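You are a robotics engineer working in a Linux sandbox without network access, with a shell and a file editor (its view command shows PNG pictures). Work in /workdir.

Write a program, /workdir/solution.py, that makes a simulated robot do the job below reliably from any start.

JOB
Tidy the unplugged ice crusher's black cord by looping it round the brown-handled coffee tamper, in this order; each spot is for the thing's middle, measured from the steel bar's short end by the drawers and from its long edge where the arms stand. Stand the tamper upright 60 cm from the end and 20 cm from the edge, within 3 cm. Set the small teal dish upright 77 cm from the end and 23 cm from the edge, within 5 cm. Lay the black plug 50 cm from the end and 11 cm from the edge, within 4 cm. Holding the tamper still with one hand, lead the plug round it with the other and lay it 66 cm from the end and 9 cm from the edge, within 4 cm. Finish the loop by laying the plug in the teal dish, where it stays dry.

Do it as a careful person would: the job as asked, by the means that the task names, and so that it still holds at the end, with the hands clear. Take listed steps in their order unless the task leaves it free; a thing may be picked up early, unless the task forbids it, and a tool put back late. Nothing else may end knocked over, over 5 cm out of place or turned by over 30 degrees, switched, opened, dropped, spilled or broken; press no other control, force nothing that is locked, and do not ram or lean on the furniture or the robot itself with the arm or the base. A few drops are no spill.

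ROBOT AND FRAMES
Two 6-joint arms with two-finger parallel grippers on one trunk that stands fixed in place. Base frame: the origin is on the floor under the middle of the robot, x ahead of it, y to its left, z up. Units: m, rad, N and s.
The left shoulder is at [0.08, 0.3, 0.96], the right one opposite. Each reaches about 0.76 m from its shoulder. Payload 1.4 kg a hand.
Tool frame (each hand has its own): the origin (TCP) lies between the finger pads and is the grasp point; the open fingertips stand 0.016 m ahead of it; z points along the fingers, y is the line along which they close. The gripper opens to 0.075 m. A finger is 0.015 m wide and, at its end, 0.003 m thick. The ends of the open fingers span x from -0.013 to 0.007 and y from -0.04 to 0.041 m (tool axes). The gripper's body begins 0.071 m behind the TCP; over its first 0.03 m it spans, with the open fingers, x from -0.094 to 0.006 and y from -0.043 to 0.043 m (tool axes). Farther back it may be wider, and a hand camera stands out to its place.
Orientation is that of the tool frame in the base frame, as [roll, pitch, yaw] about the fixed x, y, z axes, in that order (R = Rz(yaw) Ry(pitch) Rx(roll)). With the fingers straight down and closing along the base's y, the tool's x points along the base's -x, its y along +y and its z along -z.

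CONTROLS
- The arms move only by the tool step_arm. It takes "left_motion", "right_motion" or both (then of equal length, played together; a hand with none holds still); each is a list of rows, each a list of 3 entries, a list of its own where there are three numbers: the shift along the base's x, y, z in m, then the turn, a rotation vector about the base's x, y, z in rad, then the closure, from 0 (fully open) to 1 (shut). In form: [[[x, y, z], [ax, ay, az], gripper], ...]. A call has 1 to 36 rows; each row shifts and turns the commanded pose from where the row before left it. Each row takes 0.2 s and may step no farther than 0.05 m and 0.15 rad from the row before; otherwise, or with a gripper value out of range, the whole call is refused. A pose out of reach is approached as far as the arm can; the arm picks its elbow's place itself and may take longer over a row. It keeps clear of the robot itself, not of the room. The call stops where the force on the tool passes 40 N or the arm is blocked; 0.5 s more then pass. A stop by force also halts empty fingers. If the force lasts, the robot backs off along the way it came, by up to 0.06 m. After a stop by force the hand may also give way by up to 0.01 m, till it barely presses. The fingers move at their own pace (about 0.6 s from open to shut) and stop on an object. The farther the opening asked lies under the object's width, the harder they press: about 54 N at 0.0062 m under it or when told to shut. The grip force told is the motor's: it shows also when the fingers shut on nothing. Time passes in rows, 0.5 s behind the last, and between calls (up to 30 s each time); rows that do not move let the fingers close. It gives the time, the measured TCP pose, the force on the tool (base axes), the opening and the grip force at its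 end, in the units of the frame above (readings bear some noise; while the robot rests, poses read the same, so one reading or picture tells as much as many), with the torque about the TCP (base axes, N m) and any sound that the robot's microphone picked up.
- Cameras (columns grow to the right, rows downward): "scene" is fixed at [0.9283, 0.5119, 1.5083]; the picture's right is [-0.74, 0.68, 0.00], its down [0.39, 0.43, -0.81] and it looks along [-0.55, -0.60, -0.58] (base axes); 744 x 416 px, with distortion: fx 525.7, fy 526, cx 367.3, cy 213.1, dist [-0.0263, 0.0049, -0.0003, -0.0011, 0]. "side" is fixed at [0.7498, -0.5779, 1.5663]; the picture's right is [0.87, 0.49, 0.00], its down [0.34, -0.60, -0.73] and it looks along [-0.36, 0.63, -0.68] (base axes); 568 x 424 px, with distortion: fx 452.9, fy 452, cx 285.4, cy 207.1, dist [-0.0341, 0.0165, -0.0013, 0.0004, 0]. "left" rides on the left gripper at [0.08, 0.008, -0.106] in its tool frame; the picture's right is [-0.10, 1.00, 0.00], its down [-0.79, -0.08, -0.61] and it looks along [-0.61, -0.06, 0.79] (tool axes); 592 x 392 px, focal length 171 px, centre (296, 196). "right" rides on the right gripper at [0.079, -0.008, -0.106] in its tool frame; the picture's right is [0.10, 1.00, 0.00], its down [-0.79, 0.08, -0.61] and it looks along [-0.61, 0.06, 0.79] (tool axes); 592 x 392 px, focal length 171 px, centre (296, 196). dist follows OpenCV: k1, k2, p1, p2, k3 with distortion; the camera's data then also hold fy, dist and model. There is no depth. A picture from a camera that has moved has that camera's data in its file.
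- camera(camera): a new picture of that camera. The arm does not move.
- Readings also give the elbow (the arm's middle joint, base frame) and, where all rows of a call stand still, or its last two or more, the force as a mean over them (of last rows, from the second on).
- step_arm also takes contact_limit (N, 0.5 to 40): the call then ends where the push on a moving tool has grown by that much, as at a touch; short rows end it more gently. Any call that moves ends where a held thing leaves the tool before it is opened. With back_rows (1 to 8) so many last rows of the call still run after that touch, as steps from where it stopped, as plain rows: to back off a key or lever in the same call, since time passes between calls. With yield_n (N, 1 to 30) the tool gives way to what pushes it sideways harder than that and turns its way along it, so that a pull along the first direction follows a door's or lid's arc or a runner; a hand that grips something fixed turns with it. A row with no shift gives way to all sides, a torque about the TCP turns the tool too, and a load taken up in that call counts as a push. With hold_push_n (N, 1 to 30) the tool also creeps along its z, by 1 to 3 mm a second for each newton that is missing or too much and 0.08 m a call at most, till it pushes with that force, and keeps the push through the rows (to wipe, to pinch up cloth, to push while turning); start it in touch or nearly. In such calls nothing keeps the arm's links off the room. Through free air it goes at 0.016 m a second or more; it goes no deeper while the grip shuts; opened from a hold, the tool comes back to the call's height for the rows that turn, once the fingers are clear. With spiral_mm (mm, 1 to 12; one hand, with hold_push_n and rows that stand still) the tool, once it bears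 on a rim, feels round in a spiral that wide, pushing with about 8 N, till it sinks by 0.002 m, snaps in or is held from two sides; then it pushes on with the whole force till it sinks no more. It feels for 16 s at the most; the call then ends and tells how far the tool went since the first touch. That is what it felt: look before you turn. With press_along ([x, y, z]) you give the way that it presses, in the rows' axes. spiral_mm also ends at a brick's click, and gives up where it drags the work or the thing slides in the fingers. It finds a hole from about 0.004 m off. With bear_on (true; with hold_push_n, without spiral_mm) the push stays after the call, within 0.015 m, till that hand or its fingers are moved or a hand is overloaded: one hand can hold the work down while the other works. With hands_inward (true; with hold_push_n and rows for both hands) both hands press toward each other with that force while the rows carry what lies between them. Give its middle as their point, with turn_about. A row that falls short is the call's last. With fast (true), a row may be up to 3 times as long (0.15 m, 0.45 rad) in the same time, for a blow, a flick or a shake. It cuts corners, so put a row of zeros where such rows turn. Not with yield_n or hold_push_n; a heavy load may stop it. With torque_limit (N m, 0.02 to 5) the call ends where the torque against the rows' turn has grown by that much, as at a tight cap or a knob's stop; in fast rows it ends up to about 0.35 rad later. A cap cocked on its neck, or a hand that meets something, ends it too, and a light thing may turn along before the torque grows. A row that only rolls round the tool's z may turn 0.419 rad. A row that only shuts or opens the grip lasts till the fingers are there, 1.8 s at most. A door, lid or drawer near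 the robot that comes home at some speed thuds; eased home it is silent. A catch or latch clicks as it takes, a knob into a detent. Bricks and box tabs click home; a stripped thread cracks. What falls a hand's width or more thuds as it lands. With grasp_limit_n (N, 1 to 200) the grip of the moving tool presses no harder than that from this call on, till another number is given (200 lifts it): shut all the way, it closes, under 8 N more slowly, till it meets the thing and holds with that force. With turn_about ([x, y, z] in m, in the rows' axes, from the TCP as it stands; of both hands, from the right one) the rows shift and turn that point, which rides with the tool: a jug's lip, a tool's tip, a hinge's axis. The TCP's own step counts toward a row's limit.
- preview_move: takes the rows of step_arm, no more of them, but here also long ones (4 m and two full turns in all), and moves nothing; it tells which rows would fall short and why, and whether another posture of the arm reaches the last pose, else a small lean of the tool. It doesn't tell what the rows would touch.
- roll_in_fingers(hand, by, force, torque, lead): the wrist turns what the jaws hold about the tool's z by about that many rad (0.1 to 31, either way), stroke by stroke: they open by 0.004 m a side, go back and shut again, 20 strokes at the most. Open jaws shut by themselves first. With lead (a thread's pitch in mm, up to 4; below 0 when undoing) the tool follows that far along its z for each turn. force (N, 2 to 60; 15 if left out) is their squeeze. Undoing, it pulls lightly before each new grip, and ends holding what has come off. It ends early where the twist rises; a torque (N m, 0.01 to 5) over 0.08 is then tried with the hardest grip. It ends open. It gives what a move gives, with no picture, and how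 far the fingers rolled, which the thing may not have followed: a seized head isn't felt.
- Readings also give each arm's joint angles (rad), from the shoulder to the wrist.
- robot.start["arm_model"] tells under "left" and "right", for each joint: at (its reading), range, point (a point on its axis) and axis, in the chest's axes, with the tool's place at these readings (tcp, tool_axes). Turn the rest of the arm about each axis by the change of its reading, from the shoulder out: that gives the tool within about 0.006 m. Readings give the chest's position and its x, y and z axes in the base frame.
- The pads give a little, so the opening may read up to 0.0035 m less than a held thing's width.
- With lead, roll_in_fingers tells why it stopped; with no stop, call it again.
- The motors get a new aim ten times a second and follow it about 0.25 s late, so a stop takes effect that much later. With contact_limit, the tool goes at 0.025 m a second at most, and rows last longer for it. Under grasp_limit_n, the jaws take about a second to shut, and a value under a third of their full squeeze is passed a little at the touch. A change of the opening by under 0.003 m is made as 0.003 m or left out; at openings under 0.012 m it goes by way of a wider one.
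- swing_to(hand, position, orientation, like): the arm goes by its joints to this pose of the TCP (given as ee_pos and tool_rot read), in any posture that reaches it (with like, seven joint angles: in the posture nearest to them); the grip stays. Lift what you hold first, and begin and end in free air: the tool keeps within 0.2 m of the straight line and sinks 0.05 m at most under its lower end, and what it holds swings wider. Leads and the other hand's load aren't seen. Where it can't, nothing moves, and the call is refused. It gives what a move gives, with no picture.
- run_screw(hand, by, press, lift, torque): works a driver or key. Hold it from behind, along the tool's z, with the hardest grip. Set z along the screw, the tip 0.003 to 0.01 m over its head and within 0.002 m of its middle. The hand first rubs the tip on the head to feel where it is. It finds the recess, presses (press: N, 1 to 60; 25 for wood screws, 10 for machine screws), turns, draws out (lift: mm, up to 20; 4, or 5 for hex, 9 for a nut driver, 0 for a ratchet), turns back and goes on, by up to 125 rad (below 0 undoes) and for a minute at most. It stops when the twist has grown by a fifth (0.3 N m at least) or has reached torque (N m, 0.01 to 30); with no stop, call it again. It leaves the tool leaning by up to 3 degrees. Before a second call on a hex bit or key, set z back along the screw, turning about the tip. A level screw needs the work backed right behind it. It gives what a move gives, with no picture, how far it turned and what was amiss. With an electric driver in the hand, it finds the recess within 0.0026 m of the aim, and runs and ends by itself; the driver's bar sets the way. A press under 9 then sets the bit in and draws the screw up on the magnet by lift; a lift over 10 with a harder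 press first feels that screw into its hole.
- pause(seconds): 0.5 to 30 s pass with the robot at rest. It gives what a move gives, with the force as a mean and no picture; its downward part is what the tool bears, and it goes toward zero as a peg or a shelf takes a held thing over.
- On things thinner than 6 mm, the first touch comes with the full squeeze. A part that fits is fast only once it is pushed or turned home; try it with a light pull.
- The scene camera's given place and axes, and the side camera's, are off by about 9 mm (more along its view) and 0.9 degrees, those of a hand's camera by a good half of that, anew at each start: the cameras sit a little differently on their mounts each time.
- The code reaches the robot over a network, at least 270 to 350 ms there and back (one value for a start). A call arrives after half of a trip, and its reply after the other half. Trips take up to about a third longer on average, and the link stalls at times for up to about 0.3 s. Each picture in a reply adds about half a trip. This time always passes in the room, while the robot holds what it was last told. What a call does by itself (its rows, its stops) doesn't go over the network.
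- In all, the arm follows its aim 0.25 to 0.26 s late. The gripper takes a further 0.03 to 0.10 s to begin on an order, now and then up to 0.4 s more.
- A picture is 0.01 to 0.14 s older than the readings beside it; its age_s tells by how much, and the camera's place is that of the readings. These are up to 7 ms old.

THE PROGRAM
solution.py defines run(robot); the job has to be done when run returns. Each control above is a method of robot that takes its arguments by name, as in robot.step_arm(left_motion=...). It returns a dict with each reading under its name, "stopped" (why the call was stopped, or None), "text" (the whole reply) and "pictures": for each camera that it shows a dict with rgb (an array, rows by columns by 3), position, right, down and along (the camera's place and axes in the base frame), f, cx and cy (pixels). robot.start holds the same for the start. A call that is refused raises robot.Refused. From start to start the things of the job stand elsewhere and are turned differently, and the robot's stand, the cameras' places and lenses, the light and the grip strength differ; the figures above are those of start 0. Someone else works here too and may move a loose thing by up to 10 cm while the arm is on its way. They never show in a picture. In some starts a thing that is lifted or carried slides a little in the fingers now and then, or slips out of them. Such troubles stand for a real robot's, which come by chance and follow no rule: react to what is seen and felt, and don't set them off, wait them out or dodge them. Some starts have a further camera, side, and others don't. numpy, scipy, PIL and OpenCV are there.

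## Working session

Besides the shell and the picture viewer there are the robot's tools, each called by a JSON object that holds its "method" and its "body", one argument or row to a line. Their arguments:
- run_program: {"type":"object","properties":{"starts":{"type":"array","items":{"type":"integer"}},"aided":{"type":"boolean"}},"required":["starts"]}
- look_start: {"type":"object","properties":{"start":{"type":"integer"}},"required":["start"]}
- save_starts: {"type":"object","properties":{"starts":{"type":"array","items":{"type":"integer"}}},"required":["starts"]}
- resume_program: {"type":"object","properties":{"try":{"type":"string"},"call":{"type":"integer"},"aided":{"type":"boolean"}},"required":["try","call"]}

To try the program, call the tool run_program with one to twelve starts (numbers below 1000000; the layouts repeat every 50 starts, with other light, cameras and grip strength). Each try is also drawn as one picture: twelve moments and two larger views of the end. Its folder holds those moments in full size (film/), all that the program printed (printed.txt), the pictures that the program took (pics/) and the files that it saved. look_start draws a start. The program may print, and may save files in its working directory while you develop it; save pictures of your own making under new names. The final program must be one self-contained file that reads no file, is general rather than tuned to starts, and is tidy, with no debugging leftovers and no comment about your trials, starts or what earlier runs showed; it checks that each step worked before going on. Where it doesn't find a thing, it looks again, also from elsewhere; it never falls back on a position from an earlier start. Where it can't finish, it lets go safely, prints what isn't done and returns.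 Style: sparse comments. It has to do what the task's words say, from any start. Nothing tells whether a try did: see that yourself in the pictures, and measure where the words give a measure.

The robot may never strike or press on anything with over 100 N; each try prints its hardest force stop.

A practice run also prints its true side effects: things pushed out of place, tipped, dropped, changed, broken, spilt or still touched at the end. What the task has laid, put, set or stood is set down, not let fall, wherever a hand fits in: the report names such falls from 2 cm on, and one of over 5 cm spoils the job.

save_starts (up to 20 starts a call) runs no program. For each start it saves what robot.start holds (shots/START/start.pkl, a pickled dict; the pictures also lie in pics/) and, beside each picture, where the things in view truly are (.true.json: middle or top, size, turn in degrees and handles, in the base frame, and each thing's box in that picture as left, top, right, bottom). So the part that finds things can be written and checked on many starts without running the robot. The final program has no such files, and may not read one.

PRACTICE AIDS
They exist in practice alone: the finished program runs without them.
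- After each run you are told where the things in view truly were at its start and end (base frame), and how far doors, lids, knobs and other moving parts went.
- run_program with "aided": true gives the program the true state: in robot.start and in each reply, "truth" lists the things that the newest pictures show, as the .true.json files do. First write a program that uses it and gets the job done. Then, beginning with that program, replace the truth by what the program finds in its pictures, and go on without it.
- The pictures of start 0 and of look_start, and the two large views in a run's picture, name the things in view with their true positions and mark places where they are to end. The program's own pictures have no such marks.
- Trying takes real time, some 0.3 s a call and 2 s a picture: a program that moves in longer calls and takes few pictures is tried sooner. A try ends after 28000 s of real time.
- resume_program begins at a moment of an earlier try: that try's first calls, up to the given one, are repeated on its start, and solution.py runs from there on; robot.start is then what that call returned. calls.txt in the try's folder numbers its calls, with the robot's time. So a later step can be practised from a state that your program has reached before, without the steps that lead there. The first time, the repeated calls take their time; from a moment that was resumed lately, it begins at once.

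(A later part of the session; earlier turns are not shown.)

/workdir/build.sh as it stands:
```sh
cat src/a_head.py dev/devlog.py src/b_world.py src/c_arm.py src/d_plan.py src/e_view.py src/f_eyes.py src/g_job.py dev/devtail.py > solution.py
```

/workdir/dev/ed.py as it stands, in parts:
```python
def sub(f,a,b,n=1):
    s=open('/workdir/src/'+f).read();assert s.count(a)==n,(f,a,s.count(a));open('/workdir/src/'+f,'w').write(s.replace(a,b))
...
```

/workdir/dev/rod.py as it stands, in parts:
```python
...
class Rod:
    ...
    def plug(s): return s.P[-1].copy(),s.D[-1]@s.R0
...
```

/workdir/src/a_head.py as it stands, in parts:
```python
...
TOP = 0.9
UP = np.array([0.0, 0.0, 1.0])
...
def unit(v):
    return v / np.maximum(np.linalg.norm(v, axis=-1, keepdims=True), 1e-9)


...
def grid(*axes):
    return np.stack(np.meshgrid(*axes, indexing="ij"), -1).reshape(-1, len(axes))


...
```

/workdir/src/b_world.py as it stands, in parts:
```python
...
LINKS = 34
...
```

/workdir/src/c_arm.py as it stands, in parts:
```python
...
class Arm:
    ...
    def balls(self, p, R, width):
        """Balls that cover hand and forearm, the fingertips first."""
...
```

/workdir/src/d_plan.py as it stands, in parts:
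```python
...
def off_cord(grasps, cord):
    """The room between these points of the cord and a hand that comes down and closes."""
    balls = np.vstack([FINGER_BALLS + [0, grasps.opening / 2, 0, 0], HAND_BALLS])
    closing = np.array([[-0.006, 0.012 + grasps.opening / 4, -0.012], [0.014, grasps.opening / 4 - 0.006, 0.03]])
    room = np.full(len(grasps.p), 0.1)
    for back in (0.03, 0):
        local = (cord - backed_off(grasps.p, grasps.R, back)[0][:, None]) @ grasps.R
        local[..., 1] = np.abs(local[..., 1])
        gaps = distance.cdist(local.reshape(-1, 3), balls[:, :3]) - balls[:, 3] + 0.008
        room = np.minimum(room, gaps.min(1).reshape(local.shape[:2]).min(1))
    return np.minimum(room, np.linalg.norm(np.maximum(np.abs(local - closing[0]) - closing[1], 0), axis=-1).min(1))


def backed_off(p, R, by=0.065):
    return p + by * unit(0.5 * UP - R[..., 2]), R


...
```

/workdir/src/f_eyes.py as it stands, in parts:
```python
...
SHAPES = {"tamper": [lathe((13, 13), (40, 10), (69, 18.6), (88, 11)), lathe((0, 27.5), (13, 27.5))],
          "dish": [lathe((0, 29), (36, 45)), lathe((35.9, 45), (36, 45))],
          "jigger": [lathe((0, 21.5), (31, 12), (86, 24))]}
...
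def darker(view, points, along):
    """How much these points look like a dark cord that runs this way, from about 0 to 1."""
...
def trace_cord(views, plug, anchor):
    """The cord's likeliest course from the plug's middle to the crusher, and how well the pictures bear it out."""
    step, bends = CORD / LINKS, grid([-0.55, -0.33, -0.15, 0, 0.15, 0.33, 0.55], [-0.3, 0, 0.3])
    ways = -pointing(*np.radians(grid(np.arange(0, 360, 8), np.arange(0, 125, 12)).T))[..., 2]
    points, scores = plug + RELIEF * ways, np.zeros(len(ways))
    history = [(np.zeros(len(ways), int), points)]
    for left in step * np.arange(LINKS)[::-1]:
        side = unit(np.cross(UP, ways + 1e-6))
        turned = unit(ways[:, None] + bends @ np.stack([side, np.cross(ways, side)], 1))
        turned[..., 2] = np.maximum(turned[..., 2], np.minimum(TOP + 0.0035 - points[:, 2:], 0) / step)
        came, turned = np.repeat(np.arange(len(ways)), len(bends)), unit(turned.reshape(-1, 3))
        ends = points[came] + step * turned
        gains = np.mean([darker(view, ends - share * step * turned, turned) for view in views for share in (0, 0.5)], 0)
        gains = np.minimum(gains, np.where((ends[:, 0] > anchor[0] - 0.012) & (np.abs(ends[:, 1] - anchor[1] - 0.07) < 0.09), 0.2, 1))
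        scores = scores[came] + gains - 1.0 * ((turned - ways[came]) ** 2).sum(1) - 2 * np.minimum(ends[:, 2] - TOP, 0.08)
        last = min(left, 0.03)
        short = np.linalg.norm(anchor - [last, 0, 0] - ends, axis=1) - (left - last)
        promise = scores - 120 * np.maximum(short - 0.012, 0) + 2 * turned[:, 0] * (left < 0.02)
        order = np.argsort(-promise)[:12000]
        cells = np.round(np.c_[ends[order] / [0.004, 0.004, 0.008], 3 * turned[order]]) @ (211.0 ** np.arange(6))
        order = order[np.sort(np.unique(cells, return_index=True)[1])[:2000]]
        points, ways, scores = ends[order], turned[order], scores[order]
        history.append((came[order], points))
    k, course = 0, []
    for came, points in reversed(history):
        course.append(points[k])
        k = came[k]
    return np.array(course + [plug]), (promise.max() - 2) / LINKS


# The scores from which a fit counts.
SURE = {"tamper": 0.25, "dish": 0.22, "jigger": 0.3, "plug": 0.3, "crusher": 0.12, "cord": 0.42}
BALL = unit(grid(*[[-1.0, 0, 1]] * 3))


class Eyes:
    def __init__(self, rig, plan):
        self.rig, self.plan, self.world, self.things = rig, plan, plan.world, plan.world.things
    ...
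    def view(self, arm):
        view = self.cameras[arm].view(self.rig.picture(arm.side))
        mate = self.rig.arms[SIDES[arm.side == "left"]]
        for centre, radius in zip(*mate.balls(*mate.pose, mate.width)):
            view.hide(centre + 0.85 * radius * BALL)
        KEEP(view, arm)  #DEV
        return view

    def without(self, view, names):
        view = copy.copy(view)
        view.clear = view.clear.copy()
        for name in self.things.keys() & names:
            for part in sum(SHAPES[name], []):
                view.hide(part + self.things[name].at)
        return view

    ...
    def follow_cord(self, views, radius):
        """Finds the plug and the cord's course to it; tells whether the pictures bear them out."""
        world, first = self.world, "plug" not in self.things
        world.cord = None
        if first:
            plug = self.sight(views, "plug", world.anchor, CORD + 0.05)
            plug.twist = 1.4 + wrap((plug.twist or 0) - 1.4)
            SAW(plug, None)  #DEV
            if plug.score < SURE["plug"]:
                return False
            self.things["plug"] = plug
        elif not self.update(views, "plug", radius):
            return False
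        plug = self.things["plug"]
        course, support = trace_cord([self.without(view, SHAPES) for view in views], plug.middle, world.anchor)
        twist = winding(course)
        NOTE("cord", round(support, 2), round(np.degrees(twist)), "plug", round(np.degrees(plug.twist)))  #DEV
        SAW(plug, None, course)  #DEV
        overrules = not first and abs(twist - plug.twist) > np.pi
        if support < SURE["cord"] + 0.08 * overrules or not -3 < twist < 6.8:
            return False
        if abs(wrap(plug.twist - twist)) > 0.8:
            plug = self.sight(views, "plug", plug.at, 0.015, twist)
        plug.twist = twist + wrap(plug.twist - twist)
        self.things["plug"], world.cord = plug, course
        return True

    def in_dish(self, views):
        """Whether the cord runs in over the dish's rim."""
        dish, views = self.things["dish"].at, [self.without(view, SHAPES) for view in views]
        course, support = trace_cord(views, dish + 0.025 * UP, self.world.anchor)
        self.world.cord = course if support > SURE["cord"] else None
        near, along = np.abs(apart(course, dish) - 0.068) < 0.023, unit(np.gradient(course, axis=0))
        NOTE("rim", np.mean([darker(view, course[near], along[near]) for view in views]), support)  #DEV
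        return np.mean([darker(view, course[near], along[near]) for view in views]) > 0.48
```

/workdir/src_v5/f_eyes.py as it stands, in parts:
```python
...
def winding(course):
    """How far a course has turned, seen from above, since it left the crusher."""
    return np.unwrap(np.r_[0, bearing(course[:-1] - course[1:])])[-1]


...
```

```bash
cd /workdir && cat src/g_job.py | head -c 29500
```

```text
# ---------------------------------------------------------------- the job

TRAVEL, CARRY, CREEP = 0.035, 0.013, 0.008
# Places for the plug while the cord is made ready, well away from the job's spots.
HANDOVER, REST = (0.06, 0.75), (0.09, 0.58)
# Each thing's spot, how far from it the thing may be seen, and where it is aimed.
SPOTS = {"tamper": (TAMPER_SPOT, 0.018, TAMPER_SPOT), "dish": (DISH_SPOT, 0.034, (0.222, 0.778))}


class Job:
    def __init__(self, robot):
        self.rig = Rig(robot)
        self.left, self.right = self.arms = [self.rig.arms[side] for side in SIDES]
        self.world = World()
        self.things = self.world.things
        self.plan = Planner(self.world, self.rig.arms)
        self.eyes = Eyes(self.rig, self.plan)
        self.done = 0
        _J[0] = self  #DEV

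    def go(self, arm, p, R):
        for _ in range(3):
            if not self.rig.follow(arm, self.plan.route(arm, p, R), TRAVEL):
                return
        raise Trouble(f"the {arm.side} arm is blocked")

    def home(self, arm):
        pose = arm.outward(0.27, 10 if arm is self.left else -10, 1.1, 28)
        if np.linalg.norm(arm.pose[0] - pose[0]) > 0.04:
            self.go(arm, *pose)

    # ---- looking

    def survey(self):
        for arm in self.arms:
            p, R = arm.pose
            self.rig.straight(arm, np.r_[p[:2], max(0.97, p[2])], R, TRAVEL, tries=1)
        for reach, swing, z, tilt in ((0.3, 0, 1.11, 30), (0.27, 10, 1.16, 34), (0.28, -8, 1.07, 24)):
            for arm in self.arms:
                self.go(arm, *arm.outward(reach, swing - 10 * (arm is self.left), z, tilt))
            views = [self.eyes.view(arm) for arm in self.arms]
            p, R = self.right.outward(reach + 0.13, swing - 28, z, tilt + 4)
            self.go(self.right, p, R @ yawed(np.radians(80)))
            missing = self.eyes.survey(views, self.eyes.view(self.right))
            if not missing:
                return
        if missing != "jigger":
            raise Trouble(f"the {missing} was not found")

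    def view_of(self, arm, points, far, had=()):
        self.go(arm, *self.eyes.vantage(arm, points, far, had))
        return self.eyes.view(arm)

    def find(self, arm, name):
        """Looks for a thing from where the hand is, then from one vantage after another."""
        views = [self.eyes.view(arm)]
        for far, radius in ((0, 0.13), (0.22, 0.13), (0.24, 0.15), (0.33, 0.2), (0.4, 0.4), (0.45, 0.5)):
            if far:
                views.append(self.view_of(arm, around(self.things[name].at, 0.3 * far, 0.03), far, views))
            if self.eyes.update(views[-2:], name, radius):
                return self.things[name]
        raise Trouble(f"the {name} is not to be seen where it can be taken")

    def inspect(self, arm, *by_way_of):
        """Finds the plug from above and traces the cord if it shows; gives the last view."""
        world, views = self.world, []
        looks = [(0.34, 0)] * (1 if "plug" in self.things else 2) + [(0.32, 0.13), (0.28, 0.2), (0.3, 0.3), (0.42, 0.5)]
        for far, radius in looks:
            plug = self.things.get("plug")
            ends = np.array([plug.at if plug else world.spot((0.12, 0.42)), np.r_[world.anchor[:2] - [0.05, 0], TOP]])
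            points = [around(at, 0.08, 0.04) for at in (*np.linspace(*ends, 3), *map(world.spot, by_way_of))]
            points += [] if by_way_of else [around(ends[0] + 0.03 * UP, 0.1, 0.04)]
            views.append(self.view_of(arm, np.vstack(points), far, views))
            if radius and self.eyes.follow_cord(views[-3:], radius):
                break
        if "plug" not in self.things:
            raise Trouble("the plug was not found")
        SEE()  #DEV
        return views[-1]

    def looped(self, at):
        """Whether the cord, as far as it was seen, goes round a place the right way."""
        if self.world.cord is not None: NOTE("wrap", np.degrees(self.world.wrapped(at)).round(), apart(self.world.cord, at).min().round(3))  #DEV
        return self.world.cord is None or self.world.wrapped(at) > 0

    def review(self, view):
        """Finds tamper and dish in a view, and looks more closely at one that isn't seen on its spot."""
        for name in SPOTS:
            if not self.eyes.update([view], name, 0.04) or self.misplaced(name):
                self.home(self.right)
                self.go(self.left, *self.eyes.vantage(self.left, around(self.things[name].at, 0.1, 0.03), 0.26))
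                self.find(self.left, name)

    def check(self, arm):
        """Checks the loop, and puts tamper and dish back if they have left their spots."""
        self.review(self.inspect(arm, (0.2, 0.45), (0.17, 0.66)))
        self.home(self.right)
        if not self.looped(self.things["tamper"].at):
            raise Unlooped("the cord does not go round the tamper")
        for name in SPOTS:
            self.stand(name)

    def plug_in_dish(self):
        points, views = np.vstack([around(self.things[name].at, 0.1, 0.04) for name in ("dish", "dish", "tamper")]), []
        for far in (0.3, 0.32, 0.28):
            views.append(self.view_of(self.left, points, far, views))
            if len(views) == 1:
                self.review(views[0])
            elif self.eyes.in_dish(views[-2:]):
                return True
        return False

    # ---- handling

    def take(self, arm, name, planner, force=200):
        """Grips a thing as the planner says, after a close look, and gives the planned move."""
        self.world.misses = []
        for attempt in range(8):
            thing = self.things[name]
            move = planner(thing)
            if move is None and self.world.cord is not None:
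                self.world.cord = None
                move = planner(thing)
            if move is None:
                raise NoMove(f"the {arm.side} hand can't move the {name}")
            NOTE("plan", name, arm.side, move.cost, "tilt", np.degrees(np.arccos(-move.R[0, 2, 2])), "y", move.R[0, :, 1])  #DEV
            self.go(arm, *backed_off(move.p[0], move.R[0]))
            near = arm.pose[0]
            seen = self.find(arm, name)
            shift = seen.centre - thing.centre
            askew = abs((seen.axes[:, 1] - thing.axes[:, 1]) @ move.R[0, :, 1]) if name == "plug" else 0
            if np.linalg.norm(shift) > 0.016 or askew > 0.4 + 0.1 * attempt:
                continue
            move.p[:2] += shift * [1, 1, 0]
            if np.linalg.norm(arm.pose[0] - near) > 0.01:
                self.go(arm, *backed_off(move.p[0], move.R[0]))
            self.rig.fingers(arm, move.opening)
            self.rig.straight(arm, *backed_off(move.p[0], move.R[0], 0.03), tries=1)
            self.rig.straight(arm, move.p[0], move.R[0])
            self.rig.fingers(arm, 0, force)
            arm.held = move.held
            self.eyes.view(arm)  #DEV
            if arm.holds:
                move.p = move.p + arm.pose[0] - move.p[0]
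                return move
            print("missed", name, arm.width)  #DEV
            self.world.misses.append(move.R[0])
            self.release(arm, move.opening)
            self.find(arm, name)
        raise Trouble(f"the {name} could not be gripped")

    def release(self, arm, opening, rise=0.0):
        self.rig.fingers(arm, opening)
        p, R = arm.pose
        away = backed_off(p, R)[0] + rise * UP
        leant = turn(np.outer(np.arange(0, 0.5, 0.1), unit(np.cross(p - arm.base, UP)))) @ R
        reach = arm.joints(np.tile(away, (len(leant), 1)), leant)[1]
        self.rig.follow(arm, (np.array([p + rise * UP, away]), np.array([R, leant[np.minimum(reach, 0).argmax()]])), CARRY)
        self.rig.fingers(arm, OPEN)

    def carry(self, arm, name, path):
        """Tells whether the thing came along to the path's end."""
        stopped = (self.rig.follow(arm, path, CARRY, 5 if name == "plug" else 36)
                   or self.rig.straight(arm, path[0][-1], path[1][-1], tries=1))
        if stopped: print("carry", stopped[-30:])  #DEV
        return not stopped and arm.holds

    def put(self, arm, name, move, first=0, rise=0.0):
        """Makes the rest of a move, or as much of it as goes, and sets the thing down."""
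        last = len(move.p) - 1
        if first == 0:
            self.rig.straight(arm, move.p[1], move.R[1], tries=1)
        if arm.holds and self.carry(arm, name, move.part(first + 1, last - 1)):
            self.rig.straight(arm, move.p[last] - 0.002 * UP, move.R[last], CREEP, tries=2)
            self.leave(arm, name, move, last, rise)
        else:
            self.break_off(arm, name, move)

    def break_off(self, arm, name, move):
        """Ends a move early: what is still held goes back to the last free place on its way."""
        p, R = arm.pose
        last = (np.linalg.norm(move.p - p, axis=1) + 0.04 * np.linalg.norm(move.R - R, axis=(1, 2))).argmin()
        if arm.holds:
            back = max(k for k in range(last + 1) if k < 2 or self.world.free(self.things[name], move.track[k]))
            if back < last:
                self.rig.follow(arm, [part[::-1] for part in move.part(back, last - 1)], CARRY)
            last = back
            self.rig.straight(arm, np.r_[arm.pose[0][:2], move.p[last, 2] - move.track[last, 2] + TOP], arm.pose[1], CREEP, tries=2)
        self.leave(arm, name, move, last)

    def leave(self, arm, name, move, index, rise=0.0):
        thing = self.things[name]
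        SEE("down")  #DEV
        thing.at = np.r_[(move.track[index] + arm.pose[0] - move.p[index])[:2], TOP]
        if name == "plug":
            thing.twist += move.spins[index]
            self.world.cord = None
        self.release(arm, min(OPEN, arm.width + thing.release - thing.held), rise)

    def move(self, arm, name, planner):
        self.put(arm, name, self.take(arm, name, planner))
        return self.find(arm, name)

    def shift(self, name, goal):
        grasps = tamper_grasps if name == "tamper" else dish_grasps
        try:
            self.move(self.left, name, lambda thing: self.plan.transfer(self.left, thing, grasps(thing), goal))
        except NoMove:
            self.home(self.left)
            self.move(self.right, name, lambda thing: self.plan.transfer(self.right, thing, grasps(thing), goal))
            self.home(self.right)

    def row(self, plug, place, lift, wish, weight):
        """A point on the plug's way: where, how high, the turn to the cord's wished heading, and the weight of that wish."""
        return np.r_[self.world.spot(place) + lift * UP, np.radians(wish) - plug.twist, weight]

    def leading(self, arm, *ways, floor=0.0, into=()):
        """A planner for the first of these ways that the arm can go."""
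        def planner(plug):
            for way in ways:
                rows = [self.row(plug, *point) for point in way + [(way[-1][0], floor, *way[-1][2:])]]
                move = self.plan.lead(arm, plug, np.array([np.r_[plug.at, 0, 0], np.r_[plug.at[:2], rows[0][2], 0, 0]] + rows), into)
                if move:
                    return move
                NOTE("way fails")  #DEV
            return None
        return planner

    # ---- making the cord ready

    def park_tamper(self):
        world, tamper = self.world, self.things["tamper"]
        places = world.spot((0, 0)) + grid(np.arange(0.08, 0.3, 0.02), np.arange(0.8, 1.1, 0.02), [0])
        cost = (apart(places, tamper.at) + 0.5 * apart(places, world.spot(TAMPER_SPOT))
                + 5 * np.maximum(0.13 - apart(places, self.things["dish"].at), 0)
                + 5 * np.maximum(0.19 - apart(places, world.spot(HANDOVER)), 0)
                + 5 * np.maximum(0.26 - apart(places, world.spot(TAMPER_SPOT)), 0)
                + 3 * np.maximum(apart(places, self.left.base) - 0.6, 0))
        for _ in range(4):
            if apart(self.things["tamper"].at, places[cost.argmin()]) > 0.04:
                self.shift("tamper", places[cost.argmin()])
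        self.home(self.left)

    def drawing(self, arm, plug):
        """Plans how to pinch the cord short of the plug and draw the plug out by it."""
        cord, moves = self.world.cord, []
        for bite in range(LINKS - 4, 10, -3) if cord is not None else ():
            tail = replace(plug, name="cord", twist=winding(cord[:bite + 1]), bite=bite)
            wish = np.clip(0, *np.degrees(tail.twist) + [-150, 60])
            move = self.leading(arm, [((0.07, 0.52), 0.02, wish, 0.3)], [((0.12, 0.48), 0.02, wish, 0.3)])(tail)
            if move:
                move.cost += 30 + 0.6 * (LINKS - bite)
                NOTE("bite", bite, move.cost)  #DEV
                moves.append(move)
        return cheapest(moves)

    def unwinding(self, arm):
        """A planner that pulls the cord out, turns the plug against its curl and lays it between the arms."""
        def planner(plug):
            twist, (depth, along) = np.degrees(plug.twist), self.world.measures(plug.at)
            most, wish = (max(twist - 230, -60), max(twist - 170, -30)) if twist > -30 else (max(twist, -30),) * 2
            if along > 0.58:
                ways = [[(-0.08, 0.66 if arm is self.left else 0.58)] * 2, [(-0.06, 0.7)] * 2]
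            elif twist > 40:
                start = [(0.14, 0.41)] * int(depth > 0.2 and twist > 200)
                ways = [start + [(0.02, 0.47), (-0.1, 0.52), (-0.1, 0.56)], start + [(0.03, 0.52), (-0.07, 0.62), (-0.08, 0.68)]]
            else:
                ways = [[(0.04, 0.6)]]
            ways = [[(place, 0.025, most, 0.3) for place in way] + [(HANDOVER, 0.022, wish, 0.3)] for way in ways]
            return cheapest([self.leading(arm, *ways)(plug), self.drawing(arm, plug)])
        return planner

    def stretching(self, plug):
        """Plans how the left hand pulls the cord out and gives it back, while the right one's fingertips press a bight into it."""
        anchor, rest, best = self.world.anchor, [(REST, 0.015, -60, 0.6)], (0.012, None)
        for direction in np.radians([163, 156, 149]):
            way = [(self.world.measures(anchor + (CORD + RELIEF) * heading(direction)), 0.02, -45, 1), ((0.13, 0.61), 0.02, -70, 0.6)]
            move = self.leading(self.left, way + [((0.16, 0.57), 0.02, -70, 0.2)] + rest, way + rest,
                                [way[0], ((0.08, 0.6), 0.02, -70, 0.6)] + rest)(plug)
            if move is None:
                continue
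            taut, bent = move.marks[2:4]
            index = np.r_[taut, taut:bent + 1, bent]
            ends = (move.track + RELIEF * heading(plug.twist + move.spins))[index]
            span, near, far = apart(ends, anchor), 0.21, np.linspace(0.19, 0.18, len(index))
            angle = np.arccos(np.clip((near ** 2 + span ** 2 - far ** 2) / (2 * near * span), -1, 1))
            tips = anchor + near * heading(bearing(ends - anchor) + angle)
            tips[0] = anchor + near * heading(bearing(ends[0] - anchor) - 0.35)
            tips[-1] += 0.05 * unit(unit(anchor - tips[-1]) + unit(ends[-1] - tips[-1]))
            tips[:, 2] = TOP
            gap, move.poke = self.plan.poke(self.right, tips, (move.p[index], move.R[index]))
            if gap > 0.022:
                return move
            best = max(best, (gap, move), key=lambda option: option[0])
        return best[1]

    def hand_over(self):
        for attempt in range(7):
            plug = self.things["plug"]
            if plug.twist < np.radians(80 + 12 * attempt) and self.world.measures(plug.at)[1] > 0.56 and self.stretching(plug):
                return
            TAG(f"hand{attempt}")  #DEV
            moves = {arm: self.unwinding(arm)(plug) for arm in (self.right, self.left)[:1 + (attempt > 0)]}
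            arm = min(moves, key=lambda arm: moves[arm].cost if moves[arm] else np.inf)
            with suppress(NoMove):
                self.move(arm, "plug", self.unwinding(arm))
            self.inspect(arm)
            self.home(arm)
        raise Trouble("the cord could not be unwound")

    def bend_cord(self):
        left, right, rig = self.left, self.right, self.rig
        move = self.take(left, "plug", self.stretching)
        (p, R), (taut, bent) = move.poke, move.marks[2:4]
        if not self.carry(left, "plug", move.part(1, taut)):
            self.break_off(left, "plug", move)
            return
        SEE("taut")  #DEV
        plug = self.things.pop("plug")
        try:
            rig.fingers(right, 0, 10)
            self.go(right, p[0] + 0.07 * UP, R[0])
            rig.straight(right, p[0] + 0.025 * UP, R[0], tries=1)
            aim = p[0] - 0.014 * UP
            rig.straight(right, aim, R[0], CREEP, tries=1)
            NOTE("over", right.pose[0][2] - aim[2])  #DEV
            rig.straight(right, right.pose[0] + max(right.pose[0][2] - aim[2] - 0.004, 0) * UP, R[0], CREEP, tries=1)
            p[:, 2] += right.pose[0][2] - p[0, 2]
            stopped = rig.together({right: (p[1:-1], R[1:-1]), left: move.part(taut, bent)}, 0.011)
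            NOTE("lag", right.pose[0] - p[-2], left.pose[0] - move.p[bent], stopped)  #DEV
            SEE("push")  #DEV
            rig.straight(right, right.pose[0] + p[-1] - p[-2] + 0.01 * UP, R[-1], within=0.025, tries=2)
            self.release(right, 0, 0.04)
            self.home(right)
        finally:
            self.things["plug"] = plug
            self.put(left, "plug", move, bent)

    def match_arms(self, by_left, by_right):
        """Takes up the difference between the two hands' sightings of one thing."""
        offset = (by_left - by_right) * [0.4, 0.7, 0]
        NOTE("offset", offset)  #DEV
        if apart(by_left, by_right) < 0.022:
            self.left.offset += offset
            for name in SPOTS:
                self.things[name].at = self.things[name].at - offset

    def make_bight(self):
        """Lays the cord so that it passes the tamper's spot on the side toward the short end."""
        world, spot = self.world, self.world.spot(TAMPER_SPOT)
        for _ in range(4):
            self.hand_over()
            TAG("bend")  #DEV
            self.bend_cord()
            seen = self.find(self.left, "plug").at
            self.home(self.left)
            self.inspect(self.right, (0.2, 0.4))
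            self.home(self.right)
            if world.cord is None:
                if apart(seen, world.spot(REST)) < 0.05:
                    return
            elif self.looped(spot) and apart(world.cord, spot).min() > 0.04:
                return self.match_arms(seen, self.things["plug"].at)
        raise Trouble("the cord could not be laid round the tamper's spot")

    # ---- the steps

    def misplaced(self, name):
        return apart(self.things[name].at, self.world.spot(SPOTS[name][0])) > SPOTS[name][1]

    def stand(self, name):
        for _ in range(5):
            if not self.misplaced(name):
                return
            self.shift(name, self.world.spot(SPOTS[name][2]))
        raise Trouble(f"the {name} is not on its spot")

    def lay_at(self, spot, aim, ways):
        """Lays the plug with the right hand; tells whether it lies on the spot."""
        for attempt in range(4):
            try:
                miss = self.world.measures(self.move(self.right, "plug", self.leading(self.right, *ways(aim))).at) - spot
            except NoMove:
                break
            SEE()  #DEV
            if np.linalg.norm(miss) < 0.028 + 0.002 * attempt:
                return True
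            if np.linalg.norm(miss) < 0.07:
                aim = aim - np.clip(0.5 * miss, -0.02, 0.02)
        return apart(self.things["plug"].at, self.world.spot(spot)) < 0.033

    def lay_first(self):
        def ways(aim):
            return [[(over, 0.015, -50, 0.05), (aim, 0.012, -50, 0.3)] for over in ((0.225, 0.435), (0.2, 0.44), (0.16, 0.46))]
        self.home(self.left)
        if not self.lay_at(FIRST_SPOT, np.array([0.115, 0.495]), ways):
            raise Trouble("the plug could not be laid on its first spot")

    def hold_tamper(self, aims):
        """Takes hold of the tamper; gives the first aim for the plug at which both hands have room."""
        chosen = None

        def planner(tamper):
            nonlocal chosen
            if self.misplaced("tamper"):
                return None
            holds = [(self.plan.hold(self.left, tamper, self.right, self.row(self.things["plug"], aim, 0, -65, 1.5)), aim, rank)
                     for rank, aim in enumerate(aims)]
            hold, chosen, _ = min((h for h in holds if h[0]), key=lambda h: h[0].cost + 1.2 * h[2], default=(None,) * 3)
            return hold

        for _ in range(3):
            self.stand("tamper")
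            try:
                self.take(self.left, "tamper", planner, 20)
                return np.array(chosen)
            except NoMove:
                continue
        raise Trouble("the tamper could not be held")

    def lead_round(self):
        def ways(aim):
            start = [((0.085, 0.58), 0.012, -60, 0.1)] * int(self.world.measures(self.things["plug"].at)[1] < 0.56)
            return [start + detour + [(aim, 0.012, -65, 0.5)] for detour in ([(aim + (-0.05, 0.01), 0.012, -60, 0.1)], [])]
        aims = np.array([(0.078, 0.664), (0.07, 0.653), (0.072, 0.64)])
        for _ in range(3):
            aim = self.hold_tamper(aims)
            NOTE("aim", aim)  #DEV
            laid = self.lay_at(SECOND_SPOT, aim, ways)
            self.home(self.right)
            self.release(self.left, OPEN)
            if laid:
                return
            miss = self.world.measures(self.things["plug"].at) - SECOND_SPOT
            aims -= np.clip(0.5 * miss, -0.015, 0.015) * (np.linalg.norm(miss) < 0.07)
            self.lay_first()
            self.home(self.right)
        raise Trouble("the plug could not be laid on its second spot")

    def lay_in_dish(self):
        def planner(plug):
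            way = [((0.15, 0.75), 0.045, -90, 0.2), (self.world.measures(self.things["dish"].at), 0.045, -115, 1.5)]
            return self.leading(self.left, way, way[1:], floor=DISH_FLOOR + 0.008, into=("dish",))(plug)
        for _ in range(5):
            if "plug" in self.things:
                self.put(self.left, "plug", self.take(self.left, "plug", planner), rise=0.025)
            inside = self.plug_in_dish()
            SEE()  #DEV
            if inside:
                self.things.pop("plug", None)
            else:
                self.inspect(self.left)
            if not self.looped(self.things["tamper"].at):
                raise Trouble("the cord does not go round the tamper")
            if inside and not any(map(self.misplaced, SPOTS)):
                return
            for name in SPOTS:
                self.stand(name)
        raise Trouble("the plug is not in the dish")

    def attempt(self):
        self.done = 0
        TAG("park")  #DEV
        self.park_tamper()
        self.make_bight()
        for name in SPOTS:
            TAG(name)  #DEV
            self.stand(name)
            self.done += 1
        for step, arm in ((self.lay_first, self.right), (self.lead_round, self.left)):
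            TAG(f"S{self.done + 1}")  #DEV
            step()
            self.check(arm)
            self.done += 1
        TAG("S5")  #DEV
        self.lay_in_dish()
        self.done += 1

    def run(self):
        self.survey()
        TAG("start")  #DEV
        self.inspect(self.right)
        self.home(self.right)
        try:
            self.attempt()
        except Unlooped:
            self.home(self.left)
            self.attempt()

    def stand_clear(self):
        for arm in self.arms:
            if arm.closure > 0:
                self.release(arm, OPEN)
        for arm in self.arms:
            self.home(arm)


STEPS = ("stand the tamper", "set the dish", "lay the plug on its first spot", "lead it round the tamper", "lay it in the dish")


def run(robot):
    job = Job(robot)
    for part in (job.run, job.stand_clear):
        try:
            part()
        except (Trouble, robot.Refused) as trouble:
            print("Stopped:", trouble)
    if job.done < len(STEPS):
        print("Not done:", "; ".join(STEPS[job.done:]))
```

```bash
cd /workdir && cat src/g_job.py | tail -c +29501; cat dev/devlog.py dev/devtail.py; cat dev/s8.py; cat dev/s9.py; cat dev/s6.py; cat dev/n.sh; ls dev runs
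```

```text
import pickle, time
_LOG=[]; _TRUTH={}; _OUT=open('notes.txt','w'); _LAST=[None]; _CAL={}; _TAG=['']; _NOW=[()]; _J=[None]; _OUTS={}
NAMES={'tamper':'coffee tamper','dish':'olive dish','plug':'ice crusher plug','jigger':'copper jigger'}
def LOG(kind,who,n,reply):
    _N[0]+=kind!='start' and not(kind=='step' and _LAST[0] and _LAST[0]['text']==reply['text'])
    for t in reply.get('truth') or []: _TRUTH[t['name']]=t
    if kind=='pic': _LOG.append((_TAG[0],reply,_LAST[0])); _NOW[0]=[t['name'] for t in reply.get('truth') or []]
    else:
        _LAST[0]={k:v for k,v in reply.items() if k not in('pictures','arm_model')}
        if kind=='start': _LOG.append(('start',reply,_LAST[0]))
        extra=[l for l in reply['text'].split('\n') if not l.startswith(('left_','right_','clock','chest','left joints','right joints','pictures'))]
        if who: NOTE(' ',kind,who,n,'t',reply['clock'],reply[who+'_ee_pos'],'F',reply[who+'_force'],'w',reply[who+'_gripper_width'],reply[who+'_grip_force'],reply['stopped'] or '',*extra)
def NOTE(*a):
    print(*[np.round(x,3) if isinstance(x,(np.ndarray,float)) else x for x in a],file=_OUT,flush=True)
_N=[0]
class _P(pickle.Pickler):
    def persistent_id(s,o):
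        if isinstance(o,type) and globals().get(o.__name__) is o and o.__module__==__name__: return o.__name__
        if o is _J[0].rig.robot: return 'robot'
def TAG(t):
    _TAG[0]=t; NOTE('==',t,'call',_N[0])
    if t in('park','hand0','hand1','bend','S3','S4','S5'):
        for c in _J[0].eyes.cameras.values(): c.fingers=[np.mean(c.fingers,0)]*len(c.fingers)
        _P(open(f'state_{t}_{_N[0]}.pkl','wb')).dump((_J[0],_TRUTH))
def KEEP(w,arm):
    _CAL[len(_LOG)-1]=dict(origin=w.origin,axes=w.axes,clear=np.packbits(w.clear>0),turned=w.turned,support=w.support,pose=arm.pose,saw=[])
def UV(at): return (_J[0].world.measures(np.array(at))*1000).round().astype(int)
def SAW(th,old,course=None):
    k=max(_CAL);_CAL[k]['saw'].append(dict(th.__dict__,course=course,old=old and old.at));e=''
    if NAMES[th.name] in _NOW[0]: e='err '+str(((th.at-_TRUTH[NAMES[th.name]]['centre'])[:2]*1000).round())
    NOTE('saw',k,th.name,round(th.score,2),UV(th.at),'was',old and UV(old.at),'' if th.twist is None else round(np.degrees(th.twist)),e)
def SEE(sub=None):
    j=_J[0];tag=_TAG[0]
    if sub: _TAG[0]=tag+' '+sub
    j.rig.picture('scene');_TAG[0]=tag
    if sub=='down' and tag=='S5' and _TRUTH: print('arch',UV(_TRUTH['ice crusher cord']['centre']),round(2000*(_TRUTH['ice crusher cord']['centre'][2]-TOP)))
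    if sub: return
    p=j.things.get('plug');a=[tag,UV(p.at),'th',round(np.degrees(p.twist))] if p else [tag]
    if _TRUTH:
        c=_TRUTH['steel bar top']['top'];o=np.array([c[0]-.375,c[1]-1.143,TOP]);f=lambda n:((np.array(_TRUTH[NAMES[n]]['centre'])-o)*1000).round().astype(int)
        a+=['true',f('plug')]+(['tamper',f('tamper')[:2],'dish',f('dish')[:2]] if tag=='S5' else [])
    elif tag=='S5': a+=['tamper',UV(j.things['tamper'].at),'dish',UV(j.things['dish'].at)]
    NOTE(*a)
    if tag[0]=='S': _OUTS[tag]=a
    else: print(*a)
def DUMP(): [print(*a) for a in _OUTS.values()];pickle.dump(_LOG,open("log.pkl","wb"));pickle.dump(_CAL,open("cal.pkl","wb"))
_run=run
def _resume(robot):
    import json,glob
    spec=json.load(open('/workdir/dev/resume.json'))
    class U(pickle.Unpickler):
        def persistent_load(s,n): return robot if n=='robot' else globals()[n]
    job,truth=U(open(spec['state'],'rb')).load();_J[0]=job;_TRUTH.update(truth);_TAG[0]=spec['state'].split('_')[-2];LOG('start',None,0,robot.start)
    try: exec(spec['code'],globals(),dict(job=job))
    except Trouble as t: print('Stopped:',t)
def run(robot):
    try: (_resume if robot.start['clock']>0 else _run)(robot)
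    finally: DUMP()
from pp import *
from multiprocessing import Pool
rows=pickle.load(open('/tmp/tr_0.pkl','rb'))+pickle.load(open('/tmp/tr_1.pkl','rb'))
def one(i):
    r=rows[i];ws=[]
    for d in r['ws']:
        w=View.__new__(View);w.__dict__.update(d);w.shade=w.shade.astype(np.float32);w.clear=w.clear.astype(np.float32);ws.append(w)
    c,s=trace_cord(ws,r['middle'],r['anchor']);al=unit(np.gradient(c[:-1],axis=0))
    d=np.array([darker(w,c[:-1],al) for w in ws]);m=d.mean(0)
    return s,m.mean(),np.sort(m)[:10].mean(),np.degrees(winding(c)),*(1000*(c[:-1].mean(0)-r['true'])),1000*(c[:,2].max()-TOP),len(ws)
if __name__=='__main__':
    with Pool(2) as p: R=np.array(p.map(one,range(len(rows))))
    np.save('/tmp/R.npy',R);e=np.linalg.norm(R[:,4:7]-np.median(R[:,4:7],0),axis=1)
    print('median',np.median(R[:,4:7],0),'err pct',np.percentile(e,[25,50,75,90]).round(1),'bad',(e>12).sum())
    for j,n in enumerate(('old','pure','worst')):
        o=np.argsort(R[:,j]);print(n,' '.join(f"{R[o[a:a+15],j].max():.2f}:{(e[o[a:a+15]]>12).sum()}" for a in range(0,len(o),15)))
    if len(sys.argv)>1:
        for r,x,q in zip(rows,R,e):
            if q>12: print(r['run'],r['k'],r['tag'],x[:3].round(2),x[3:].round().astype(int))
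from s8 import *
def views_(r):
    ws=[]
    for d in r['ws']:
        w=View.__new__(View);w.__dict__.update(d);w.shade=w.shade.astype(np.float32);w.clear=w.clear.astype(np.float32);ws.append(w)
    return ws
out=[]
for r in rows:
    c=r['course'][:-1];ws=views_(r);al=unit(np.gradient(c,axis=0));e=np.linalg.norm(1000*(c.mean(0)-r['true'])-[-2,-3,0])
    d=np.array([darker(w,c,al) for w in ws]);sh=grid(*[np.linspace(-.004,.004,5)]*2);d2=[];d3=[]
    for w in ws:
        x=darker(w,c+(sh@w.axes[:2])[:,None],al);d2.append(x[x.mean(1).argmax()])
        d3.append(ndimage.uniform_filter1d(x,7,axis=1).max(0))
    d2=np.array(d2);d3=np.array(d3);cl=np.array([w.sample(w.clear,w.project(c)) for w in ws])
    wm=lambda d:((d*cl).sum(0)+.1)/(cl.sum(0)+.4)
    out.append((e,d.mean(),d2.mean(),d3.mean(),wm(d2).mean(),np.sort(d2.mean(0))[:12].mean(),np.sort(d3.mean(0))[:12].mean(),np.sort(np.sort(d3,0)[-2])[:12].mean()))
out=np.array(out);good,bad=out[:,0]<14,out[:,0]>35;print(good.sum(),bad.sum())
for j in range(1,out.shape[1]):
    b=np.sort(out[bad,j])[::-1];print(j,b[:5].round(2),[int((out[good,j]>b[n]).sum()) for n in (0,1,2,4)])
for r,o in zip(rows,out):
    if r['tag']=='start' and r['run'] in('204','246','196','154','153','162') or o[0]>35 and o[2]>.58: print(r['run'],r['k'],r['tag'],round(np.degrees(winding(r['course']))),o.round(2))
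# offline first plan from logged traces
from pp import *
def TAG(*a): pass
SEE=TAG;_J=[0]
exec(compile(patched(open('/workdir/src/g_job.py').read()),'g','exec'))
def job_at(run,tag='start',n=-1):
    run=glob.glob(f'/workdir/runs/*{run}')[-1];L=pickle.load(open(f'{run}/log.pkl','rb'));C=pickle.load(open(f'{run}/cal.pkl','rb'))
    j=Job(types.SimpleNamespace(start=L[0][1]));T={t['name']:t for e in L[::-1] for t in e[1].get('truth') or []};c=T['steel bar top']['top'];w=j.world
    w.lip,w.end=c[0]-.36,c[1]-1.143;w.crusher=w.spot((.335,.593))
    for n_,at in(('tamper',(.1,.95)),('dish',(.24,.95)),('jigger',(.095,.293))): w.things[n_]=Thing(n_,w.spot(at))
    s=[s for k in sorted(C) if L[k][0]==tag for s in C[k]['saw'] if s['course'] is not None][n]
    w.cord=s['course'];tw=winding(w.cord);w.things['plug']=Thing('plug',s['at'],1,s['middle'],s['axes'],tw+wrap(s['twist']-tw))
    for a in j.arms: a.read=a.outward(.27,10 if a.side=='left' else -10,1.1,28)
    return j
if __name__=='__main__':
  for r in sys.argv[1:]:
    j=job_at(r);t=time.time();pl=j.things['plug'];log=[]
    def NOTE(*a): log.append(a)
    m=j.unwinding(j.right)(pl);print(r,round(np.degrees(pl.twist)),m and (round(m.cost,1),m.held,np.degrees(m.spins[-1]).round(),j.world.measures(m.track[-1]).round(2)),f'{time.time()-t:.0f}s',[(a[1],round(a[2])) for a in log if a[0]=='bite'])
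grep -v "^  step\|^   lag" /workdir/runs/$1/notes.txt | cut -c1-170
dev:
aided1.py
aided2.py
aided3.py
cal.py
cal10.py
cal2.py
cal3.py
cal4.py
cal5.py
cal6.py
cal7.py
cal8.py
cal9.py
common.py
cords.py
core.py
devlog.py
devtail.py
e1.py
e2.py
e3.py
ed.py
exp1.py
exp2.py
exp3.py
exp4.py
exp5.py
fing.py
fing2.py
fing3.py
hand.py
handed.pkl
k1.py
k2.py
k3.py
k4.py
k5.py
k6.py
lastpics.py
lev_020.pkl
lev_021.pkl
lib0.py
lib1.py
manh.py
mapself.py
mk_th.py
mock.py
mont.py
mont2.py
ms.py
msum.sh
n.sh
orth.py
ov.py
p1.py
pics.py
pp.py
pp1.py
pp2.py
pp3.py
pp4.py
pp5.py
pp6.py
pp7.py
pp8.py
pp9.py
pr1.py
pr2.py
pr3.py
prc.py
pref_0.pkl
pref_1.pkl
prof.py
pt_0.pkl
pt_1.pkl
q1.py
q10.py
q11.py
q2.py
q3.py
q4.py
q5.py
q6.py
q7.py
q8.py
q9.py
r1.py
r10.py
r11.py
r12.py
r13.py
r14.py
r15.py
r16.py
r17.py
r18.py
r19.py
r2.py
r20.py
r3.py
r4.py
r5.py
r6.py
r7.py
r8.py
r9.py
rod.py
rs.py
rt_0.pkl
rt_1.pkl
s1.py
s2.py
s3.py
s4.py
s5.py
s6.py
s7.py
s8.py
s9.py
saw.py
sc.py
seq.py
shapes.pkl
shapes.py
sil.py
state.pkl
t1.py
t2.py
t3.py
thtab.py
tp_020.pkl
tp_021.pkl
tr.py
track.py
zc.py

runs:
002_start1
005_start0
006_start12
006_start3
006_start7
007_start9
008_start9
009_start0
009_start9
010_start0
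011_start9
012_start9
013_start9
014_start13
014_start31
014_start9
015_start13
016_start0
016_start13
017_start0
017_start13
018_start0
018_start13
019_start1
019_start12
019_start17
019_start3
019_start31
019_start5
020_start1
020_start13
020_start3
020_start31
021_start0
021_start10
021_start17
021_start20
021_start55
021_start62
021_start74
021_start81
022_start54
022_start55
022_start77
022_start96
023_start110
023_start120
024_start101
024_start102
024_start103
024_start107
024_start108
024_start120
025_start0
026_start151
026_start152
026_start157
026_start170
027_start153
027_start154
027_start155
027_start162
027_start177
027_start196
028_start206
028_start208
028_start209
028_start211
028_start214
028_start215
028_start218
028_start219
028_start221
028_start222
029_start258
029_start265
029_start268
030_start203
030_start204
030_start245
030_start246
```

```bash
cd /workdir && cp -r src src_v6 && cat dev/ed.py dev/pp.py dev/rs.py | head -80; python3 - <<'E'
import sys;sys.path.insert(0,'dev')
from ed import *
f='src/f_eyes.py'
sub(f,'''    """The cord's likeliest course from the plug's middle to the crusher, and how well the pictures bear it out."""''','''    """The cord's likeliest course from the crusher to the plug's middle."""''')
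sub(f,'''    return np.array(course + [plug]), (promise.max() - 2) / LINKS
''','''    return np.array(course + [plug])


def borne_out(views, course):
    """How well the pictures show the weakest third of a course."""
    points, shifts = course[:-1], grid(*[np.linspace(-0.004, 0.004, 5)] * 2)
    along = unit(np.gradient(points, axis=0))
    seen = [darker(view, points + (shifts @ view.axes[:2])[:, None], along) for view in views]
    return np.sort(ndimage.uniform_filter1d(seen, 7).max(1).mean(0))[:LINKS // 3 + 1].mean()
''')
sub(f,'''"cord": 0.42}''','''"cord": 0.39}''')
sub(f,'''        course, support = trace_cord([self.without(view, SHAPES) for view in views], plug.middle, world.anchor)
        twist = winding(course)
''','''        masked = [self.without(view, SHAPES) for view in views]
        course = trace_cord(masked, plug.middle, world.anchor)
        twist, support = winding(course), borne_out(masked, course)
''')
sub(f,'''SURE["cord"] + 0.08 * overrules''','''SURE["cord"] + 0.04 * overrules''')
sub(f,'''        course, support = trace_cord(views, dish + 0.025 * UP, self.world.anchor)
''','''        course = trace_cord(views, dish + 0.025 * UP, self.world.anchor)
        support = borne_out(views, course)
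''')
E
ls /tmp/tr_*.pkl
```

```text
def sub(f,a,b,n=1):
    s=open('/workdir/src/'+f).read();assert s.count(a)==n,(f,a,s.count(a));open('/workdir/src/'+f,'w').write(s.replace(a,b))
def cut(f,a,b,new):
    s=open('/workdir/src/'+f).read();i=s.index(a);j=s.index(b,i) if b else len(s);open('/workdir/src/'+f,'w').write(s[:i]+new+s[j:])
import sys; sys.path.insert(0,'/workdir/dev')
from common import *
import time,types
def patched(s):
    for e in filter(None,os.environ.get('SUB','').split(';;')): s=s.replace(*e.split('=>'))
    return s
def NOTE(*a): pass
def LOG(*a): pass
KEEP=SAW=LOG
for f in('a_head.py','b_world.py','c_arm.py','d_plan.py','e_view.py','f_eyes.py'):
    if os.path.exists('/workdir/src/'+f): exec(compile(patched(open('/workdir/src/'+f).read()),f,'exec'))
NAMES={'tamper':'coffee tamper','dish':'olive dish','plug':'ice crusher plug','jigger':'copper jigger'}
RUNS=[os.path.basename(d) for r in('020','021','022','018','019') for d in sorted(glob.glob(f'/workdir/runs/{r}_*')) if '54' not in d]
def calibrate(run):
    st=pickle.load(open(f'/workdir/runs/{run}/log.pkl','rb'))[0][1];rig=Rig(types.SimpleNamespace(start=st))
    cams={s:Camera(rig.arms[s],st['pictures'][s]) for s in SIDES};out={}
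    for v in views(run):
        if v['k']==0: continue
        rig.note(v['last']);w=cams[v['cam']].view(v['pic']);mate=rig.arms[SIDES[v['cam']=='left']]
        out[v['k']]=dict(origin=w.origin,axes=w.axes,clear=np.packbits(w.clear>0),turned=w.turned,support=w.support,mate=mate.balls(*mate.pose,mate.width),pose=rig.arms[v['cam']].pose)
    pickle.dump(out,open(f'/workdir/runs/{run}/cal.pkl','wb'))
def cviews(run,test=lambda v:True,opened=True):
    C=pickle.load(open(f'/workdir/runs/{run}/cal.pkl','rb'))
    for v in views(run):
        if v['k']==0 or opened and v['last'][v['cam']+'_gripper_width']<.07: continue
        c=C[v['k']];v.update(c);v['pic']=dict(v['pic'],position=c['origin'],right=c['axes'][0],down=c['axes'][1],along=c['axes'][2])
        if not test(v): continue
        w=View(v['pic']);w.clear=np.unpackbits(c['clear']).reshape(392,592).astype(np.float32);v['w']=w
        yield v
if __name__=='__main__':
    for run in RUNS[int(sys.argv[1])::2]: calibrate(run)
# rs.py RUN TAG CODE: prepare a resume
import sys,glob,json
f=sorted(glob.glob(f'/workdir/runs/*{sys.argv[1]}/state_{sys.argv[2]}_*.pkl'))[int(sys.argv[4]) if len(sys.argv)>4 else -1];json.dump(dict(state=f,code=sys.argv[3]),open('/workdir/dev/resume.json','w'));print(f)
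/tmp/tr_0.pkl
/tmp/tr_1.pklTraceback (most recent call last):
  File "<stdin>", line 4, in <module>
  File "/workdir/dev/ed.py", line 2, in sub
    s=open('/workdir/src/'+f).read();assert s.count(a)==n,(f,a,s.count(a));open('/workdir/src/'+f,'w').write(s.replace(a,b))
      ~~~~^^^^^^^^^^^^^^^^^^^
FileNotFoundError: [Errno 2] No such file or directory: '/workdir/src/src/f_eyes.py'
```

```bash
cd /workdir && python3 - <<'E'
import sys;sys.path.insert(0,'dev')
from ed import *
f='f_eyes.py'
sub(f,'''    """The cord's likeliest course from the plug's middle to the crusher, and how well the pictures bear it out."""''','''    """The cord's likeliest course from the crusher to the plug's middle."""''')
sub(f,'''    return np.array(course + [plug]), (promise.max() - 2) / LINKS
''','''    return np.array(course + [plug])


def borne_out(views, course):
    """How well the pictures show the weakest third of a course."""
    points, shifts = course[:-1], grid(*[np.linspace(-0.004, 0.004, 5)] * 2)
    along = unit(np.gradient(points, axis=0))
    seen = [darker(view, points + (shifts @ view.axes[:2])[:, None], along) for view in views]
    return np.sort(ndimage.uniform_filter1d(seen, 7).max(1).mean(0))[:LINKS // 3 + 1].mean()
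''')
sub(f,'''"cord": 0.42}''','''"cord": 0.39}''')
sub(f,'''        course, support = trace_cord([self.without(view, SHAPES) for view in views], plug.middle, world.anchor)
        twist = winding(course)
''','''        masked = [self.without(view, SHAPES) for view in views]
        course = trace_cord(masked, plug.middle, world.anchor)
        twist, support = winding(course), borne_out(masked, course)
''')
sub(f,'''SURE["cord"] + 0.08 * overrules''','''SURE["cord"] + 0.04 * overrules''')
sub(f,'''        course, support = trace_cord(views, dish + 0.025 * UP, self.world.anchor)
''','''        course = trace_cord(views, dish + 0.025 * UP, self.world.anchor)
        support = borne_out(views, course)
''')
f='d_plan.py'
sub(f,'''    for back in (0.03, 0):
        local = (cord - backed_off(grasps.p, grasps.R, back)[0][:, None]) @ grasps.R
        local[..., 1] = np.abs(local[..., 1])
        gaps = distance.cdist(local.reshape(-1, 3), balls[:, :3]) - balls[:, 3] + 0.008
        room = np.minimum(room, gaps.min(1).reshape(local.shape[:2]).min(1))
''','''    allowance = 0.008 - 0.3 * np.clip(cord[:, 2] - TOP - 0.03, 0, 0.04)
    for back in (0.065, 0.03, 0):
        local = (cord - backed_off(grasps.p, grasps.R, back)[0][:, None]) @ grasps.R
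        local[..., 1] = np.abs(local[..., 1])
        gaps = distance.cdist(local.reshape(-1, 3), balls[:, :3]) - balls[:, 3]
        room = np.minimum(room, (gaps.min(1).reshape(local.shape[:2]) + allowance).min(1))
''')
E
export OMP_NUM_THREADS=1; cd dev; python3 s6.py 203 204 245 246; cat ../runs/030_start245/printed.txt; sh n.sh 030_start245 | head -40
```

```text
203 321 (np.float64(38.8), 0.005, np.float64(-70.0), array([0.13, 0.53])) 1s [(24, 39), (21, 39), (18, 43), (12, 49)]
204 -47 (np.float64(39.6), 0.005, np.float64(-90.0), array([0.11, 0.52])) 1s [(24, 40), (21, 40), (18, 43), (15, 44), (12, 44)]
245 75 None 0s []
246 342 (np.float64(38.4), 0.005, np.float64(-100.0), array([0.14, 0.52])) 0s [(24, 38), (21, 39), (18, 41), (15, 46)]
start [318 412] th 75 true [321 415  21]
hand0 [317 409] th 72 true [321 415  21]
hand1 [318 411] th 71 true [321 415  21]
hand2 [327 414] th 71 true [321 415  21]
hand3 [321 412] th 71 true [321 415  21]
hand4 [319 411] th 72 true [321 415  21]
hand5 [319 411] th 71 true [321 415  21]
hand6 [321 413] th 71 true [321 415  21]
Stopped: the cord could not be unwound
Not done: stand the tamper; set the dish; lay the plug on its first spot; lead it round the tamper; lay it in the dish
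lips [array([ 0.471     , -0.01879324,  0.9       ]), array([ 0.471     , -0.60764692,  0.9       ]), array([ 0.471     , -0.69779775,  0.9       ])]
edges err [1. 4.]
saw 3 tamper 0.4 [ 55 768] was None  err [-0. -0.]
saw 3 dish 0.3 [209 906] was None  err [ 1. -2.]
saw 3 jigger 0.59 [ 96 287] was None  err [ 2. -2.]
== start call 8
saw 6 plug 0.37 [318 412] was None 75 err [-2.  1.]
cord 0.51 68 plug 75
saw 6 plug 0.37 [318 412] was None 75 err [-2.  1.]
start [318 412] th 75 true [321 415  21]
== park call 16
plan tamper left 0.0 tilt 46.0 y [0.848 0.53  0.   ]
saw 8 tamper 0.43 [ 52 766] was [ 55 768]  err [-3. -2.]
saw 11 tamper 0.4 [ 81 939] was [ 81 941]  err [-1. -0.]
== hand0 call 33
way fails
way fails
way fails
way fails
way fails
way fails
way fails
way fails
way fails
way fails
way fails
way fails
way fails
way fails
way fails
way fails
way fails
way fails
way fails
way fails
way fails
way fails
way fails
way fails
way fails
```

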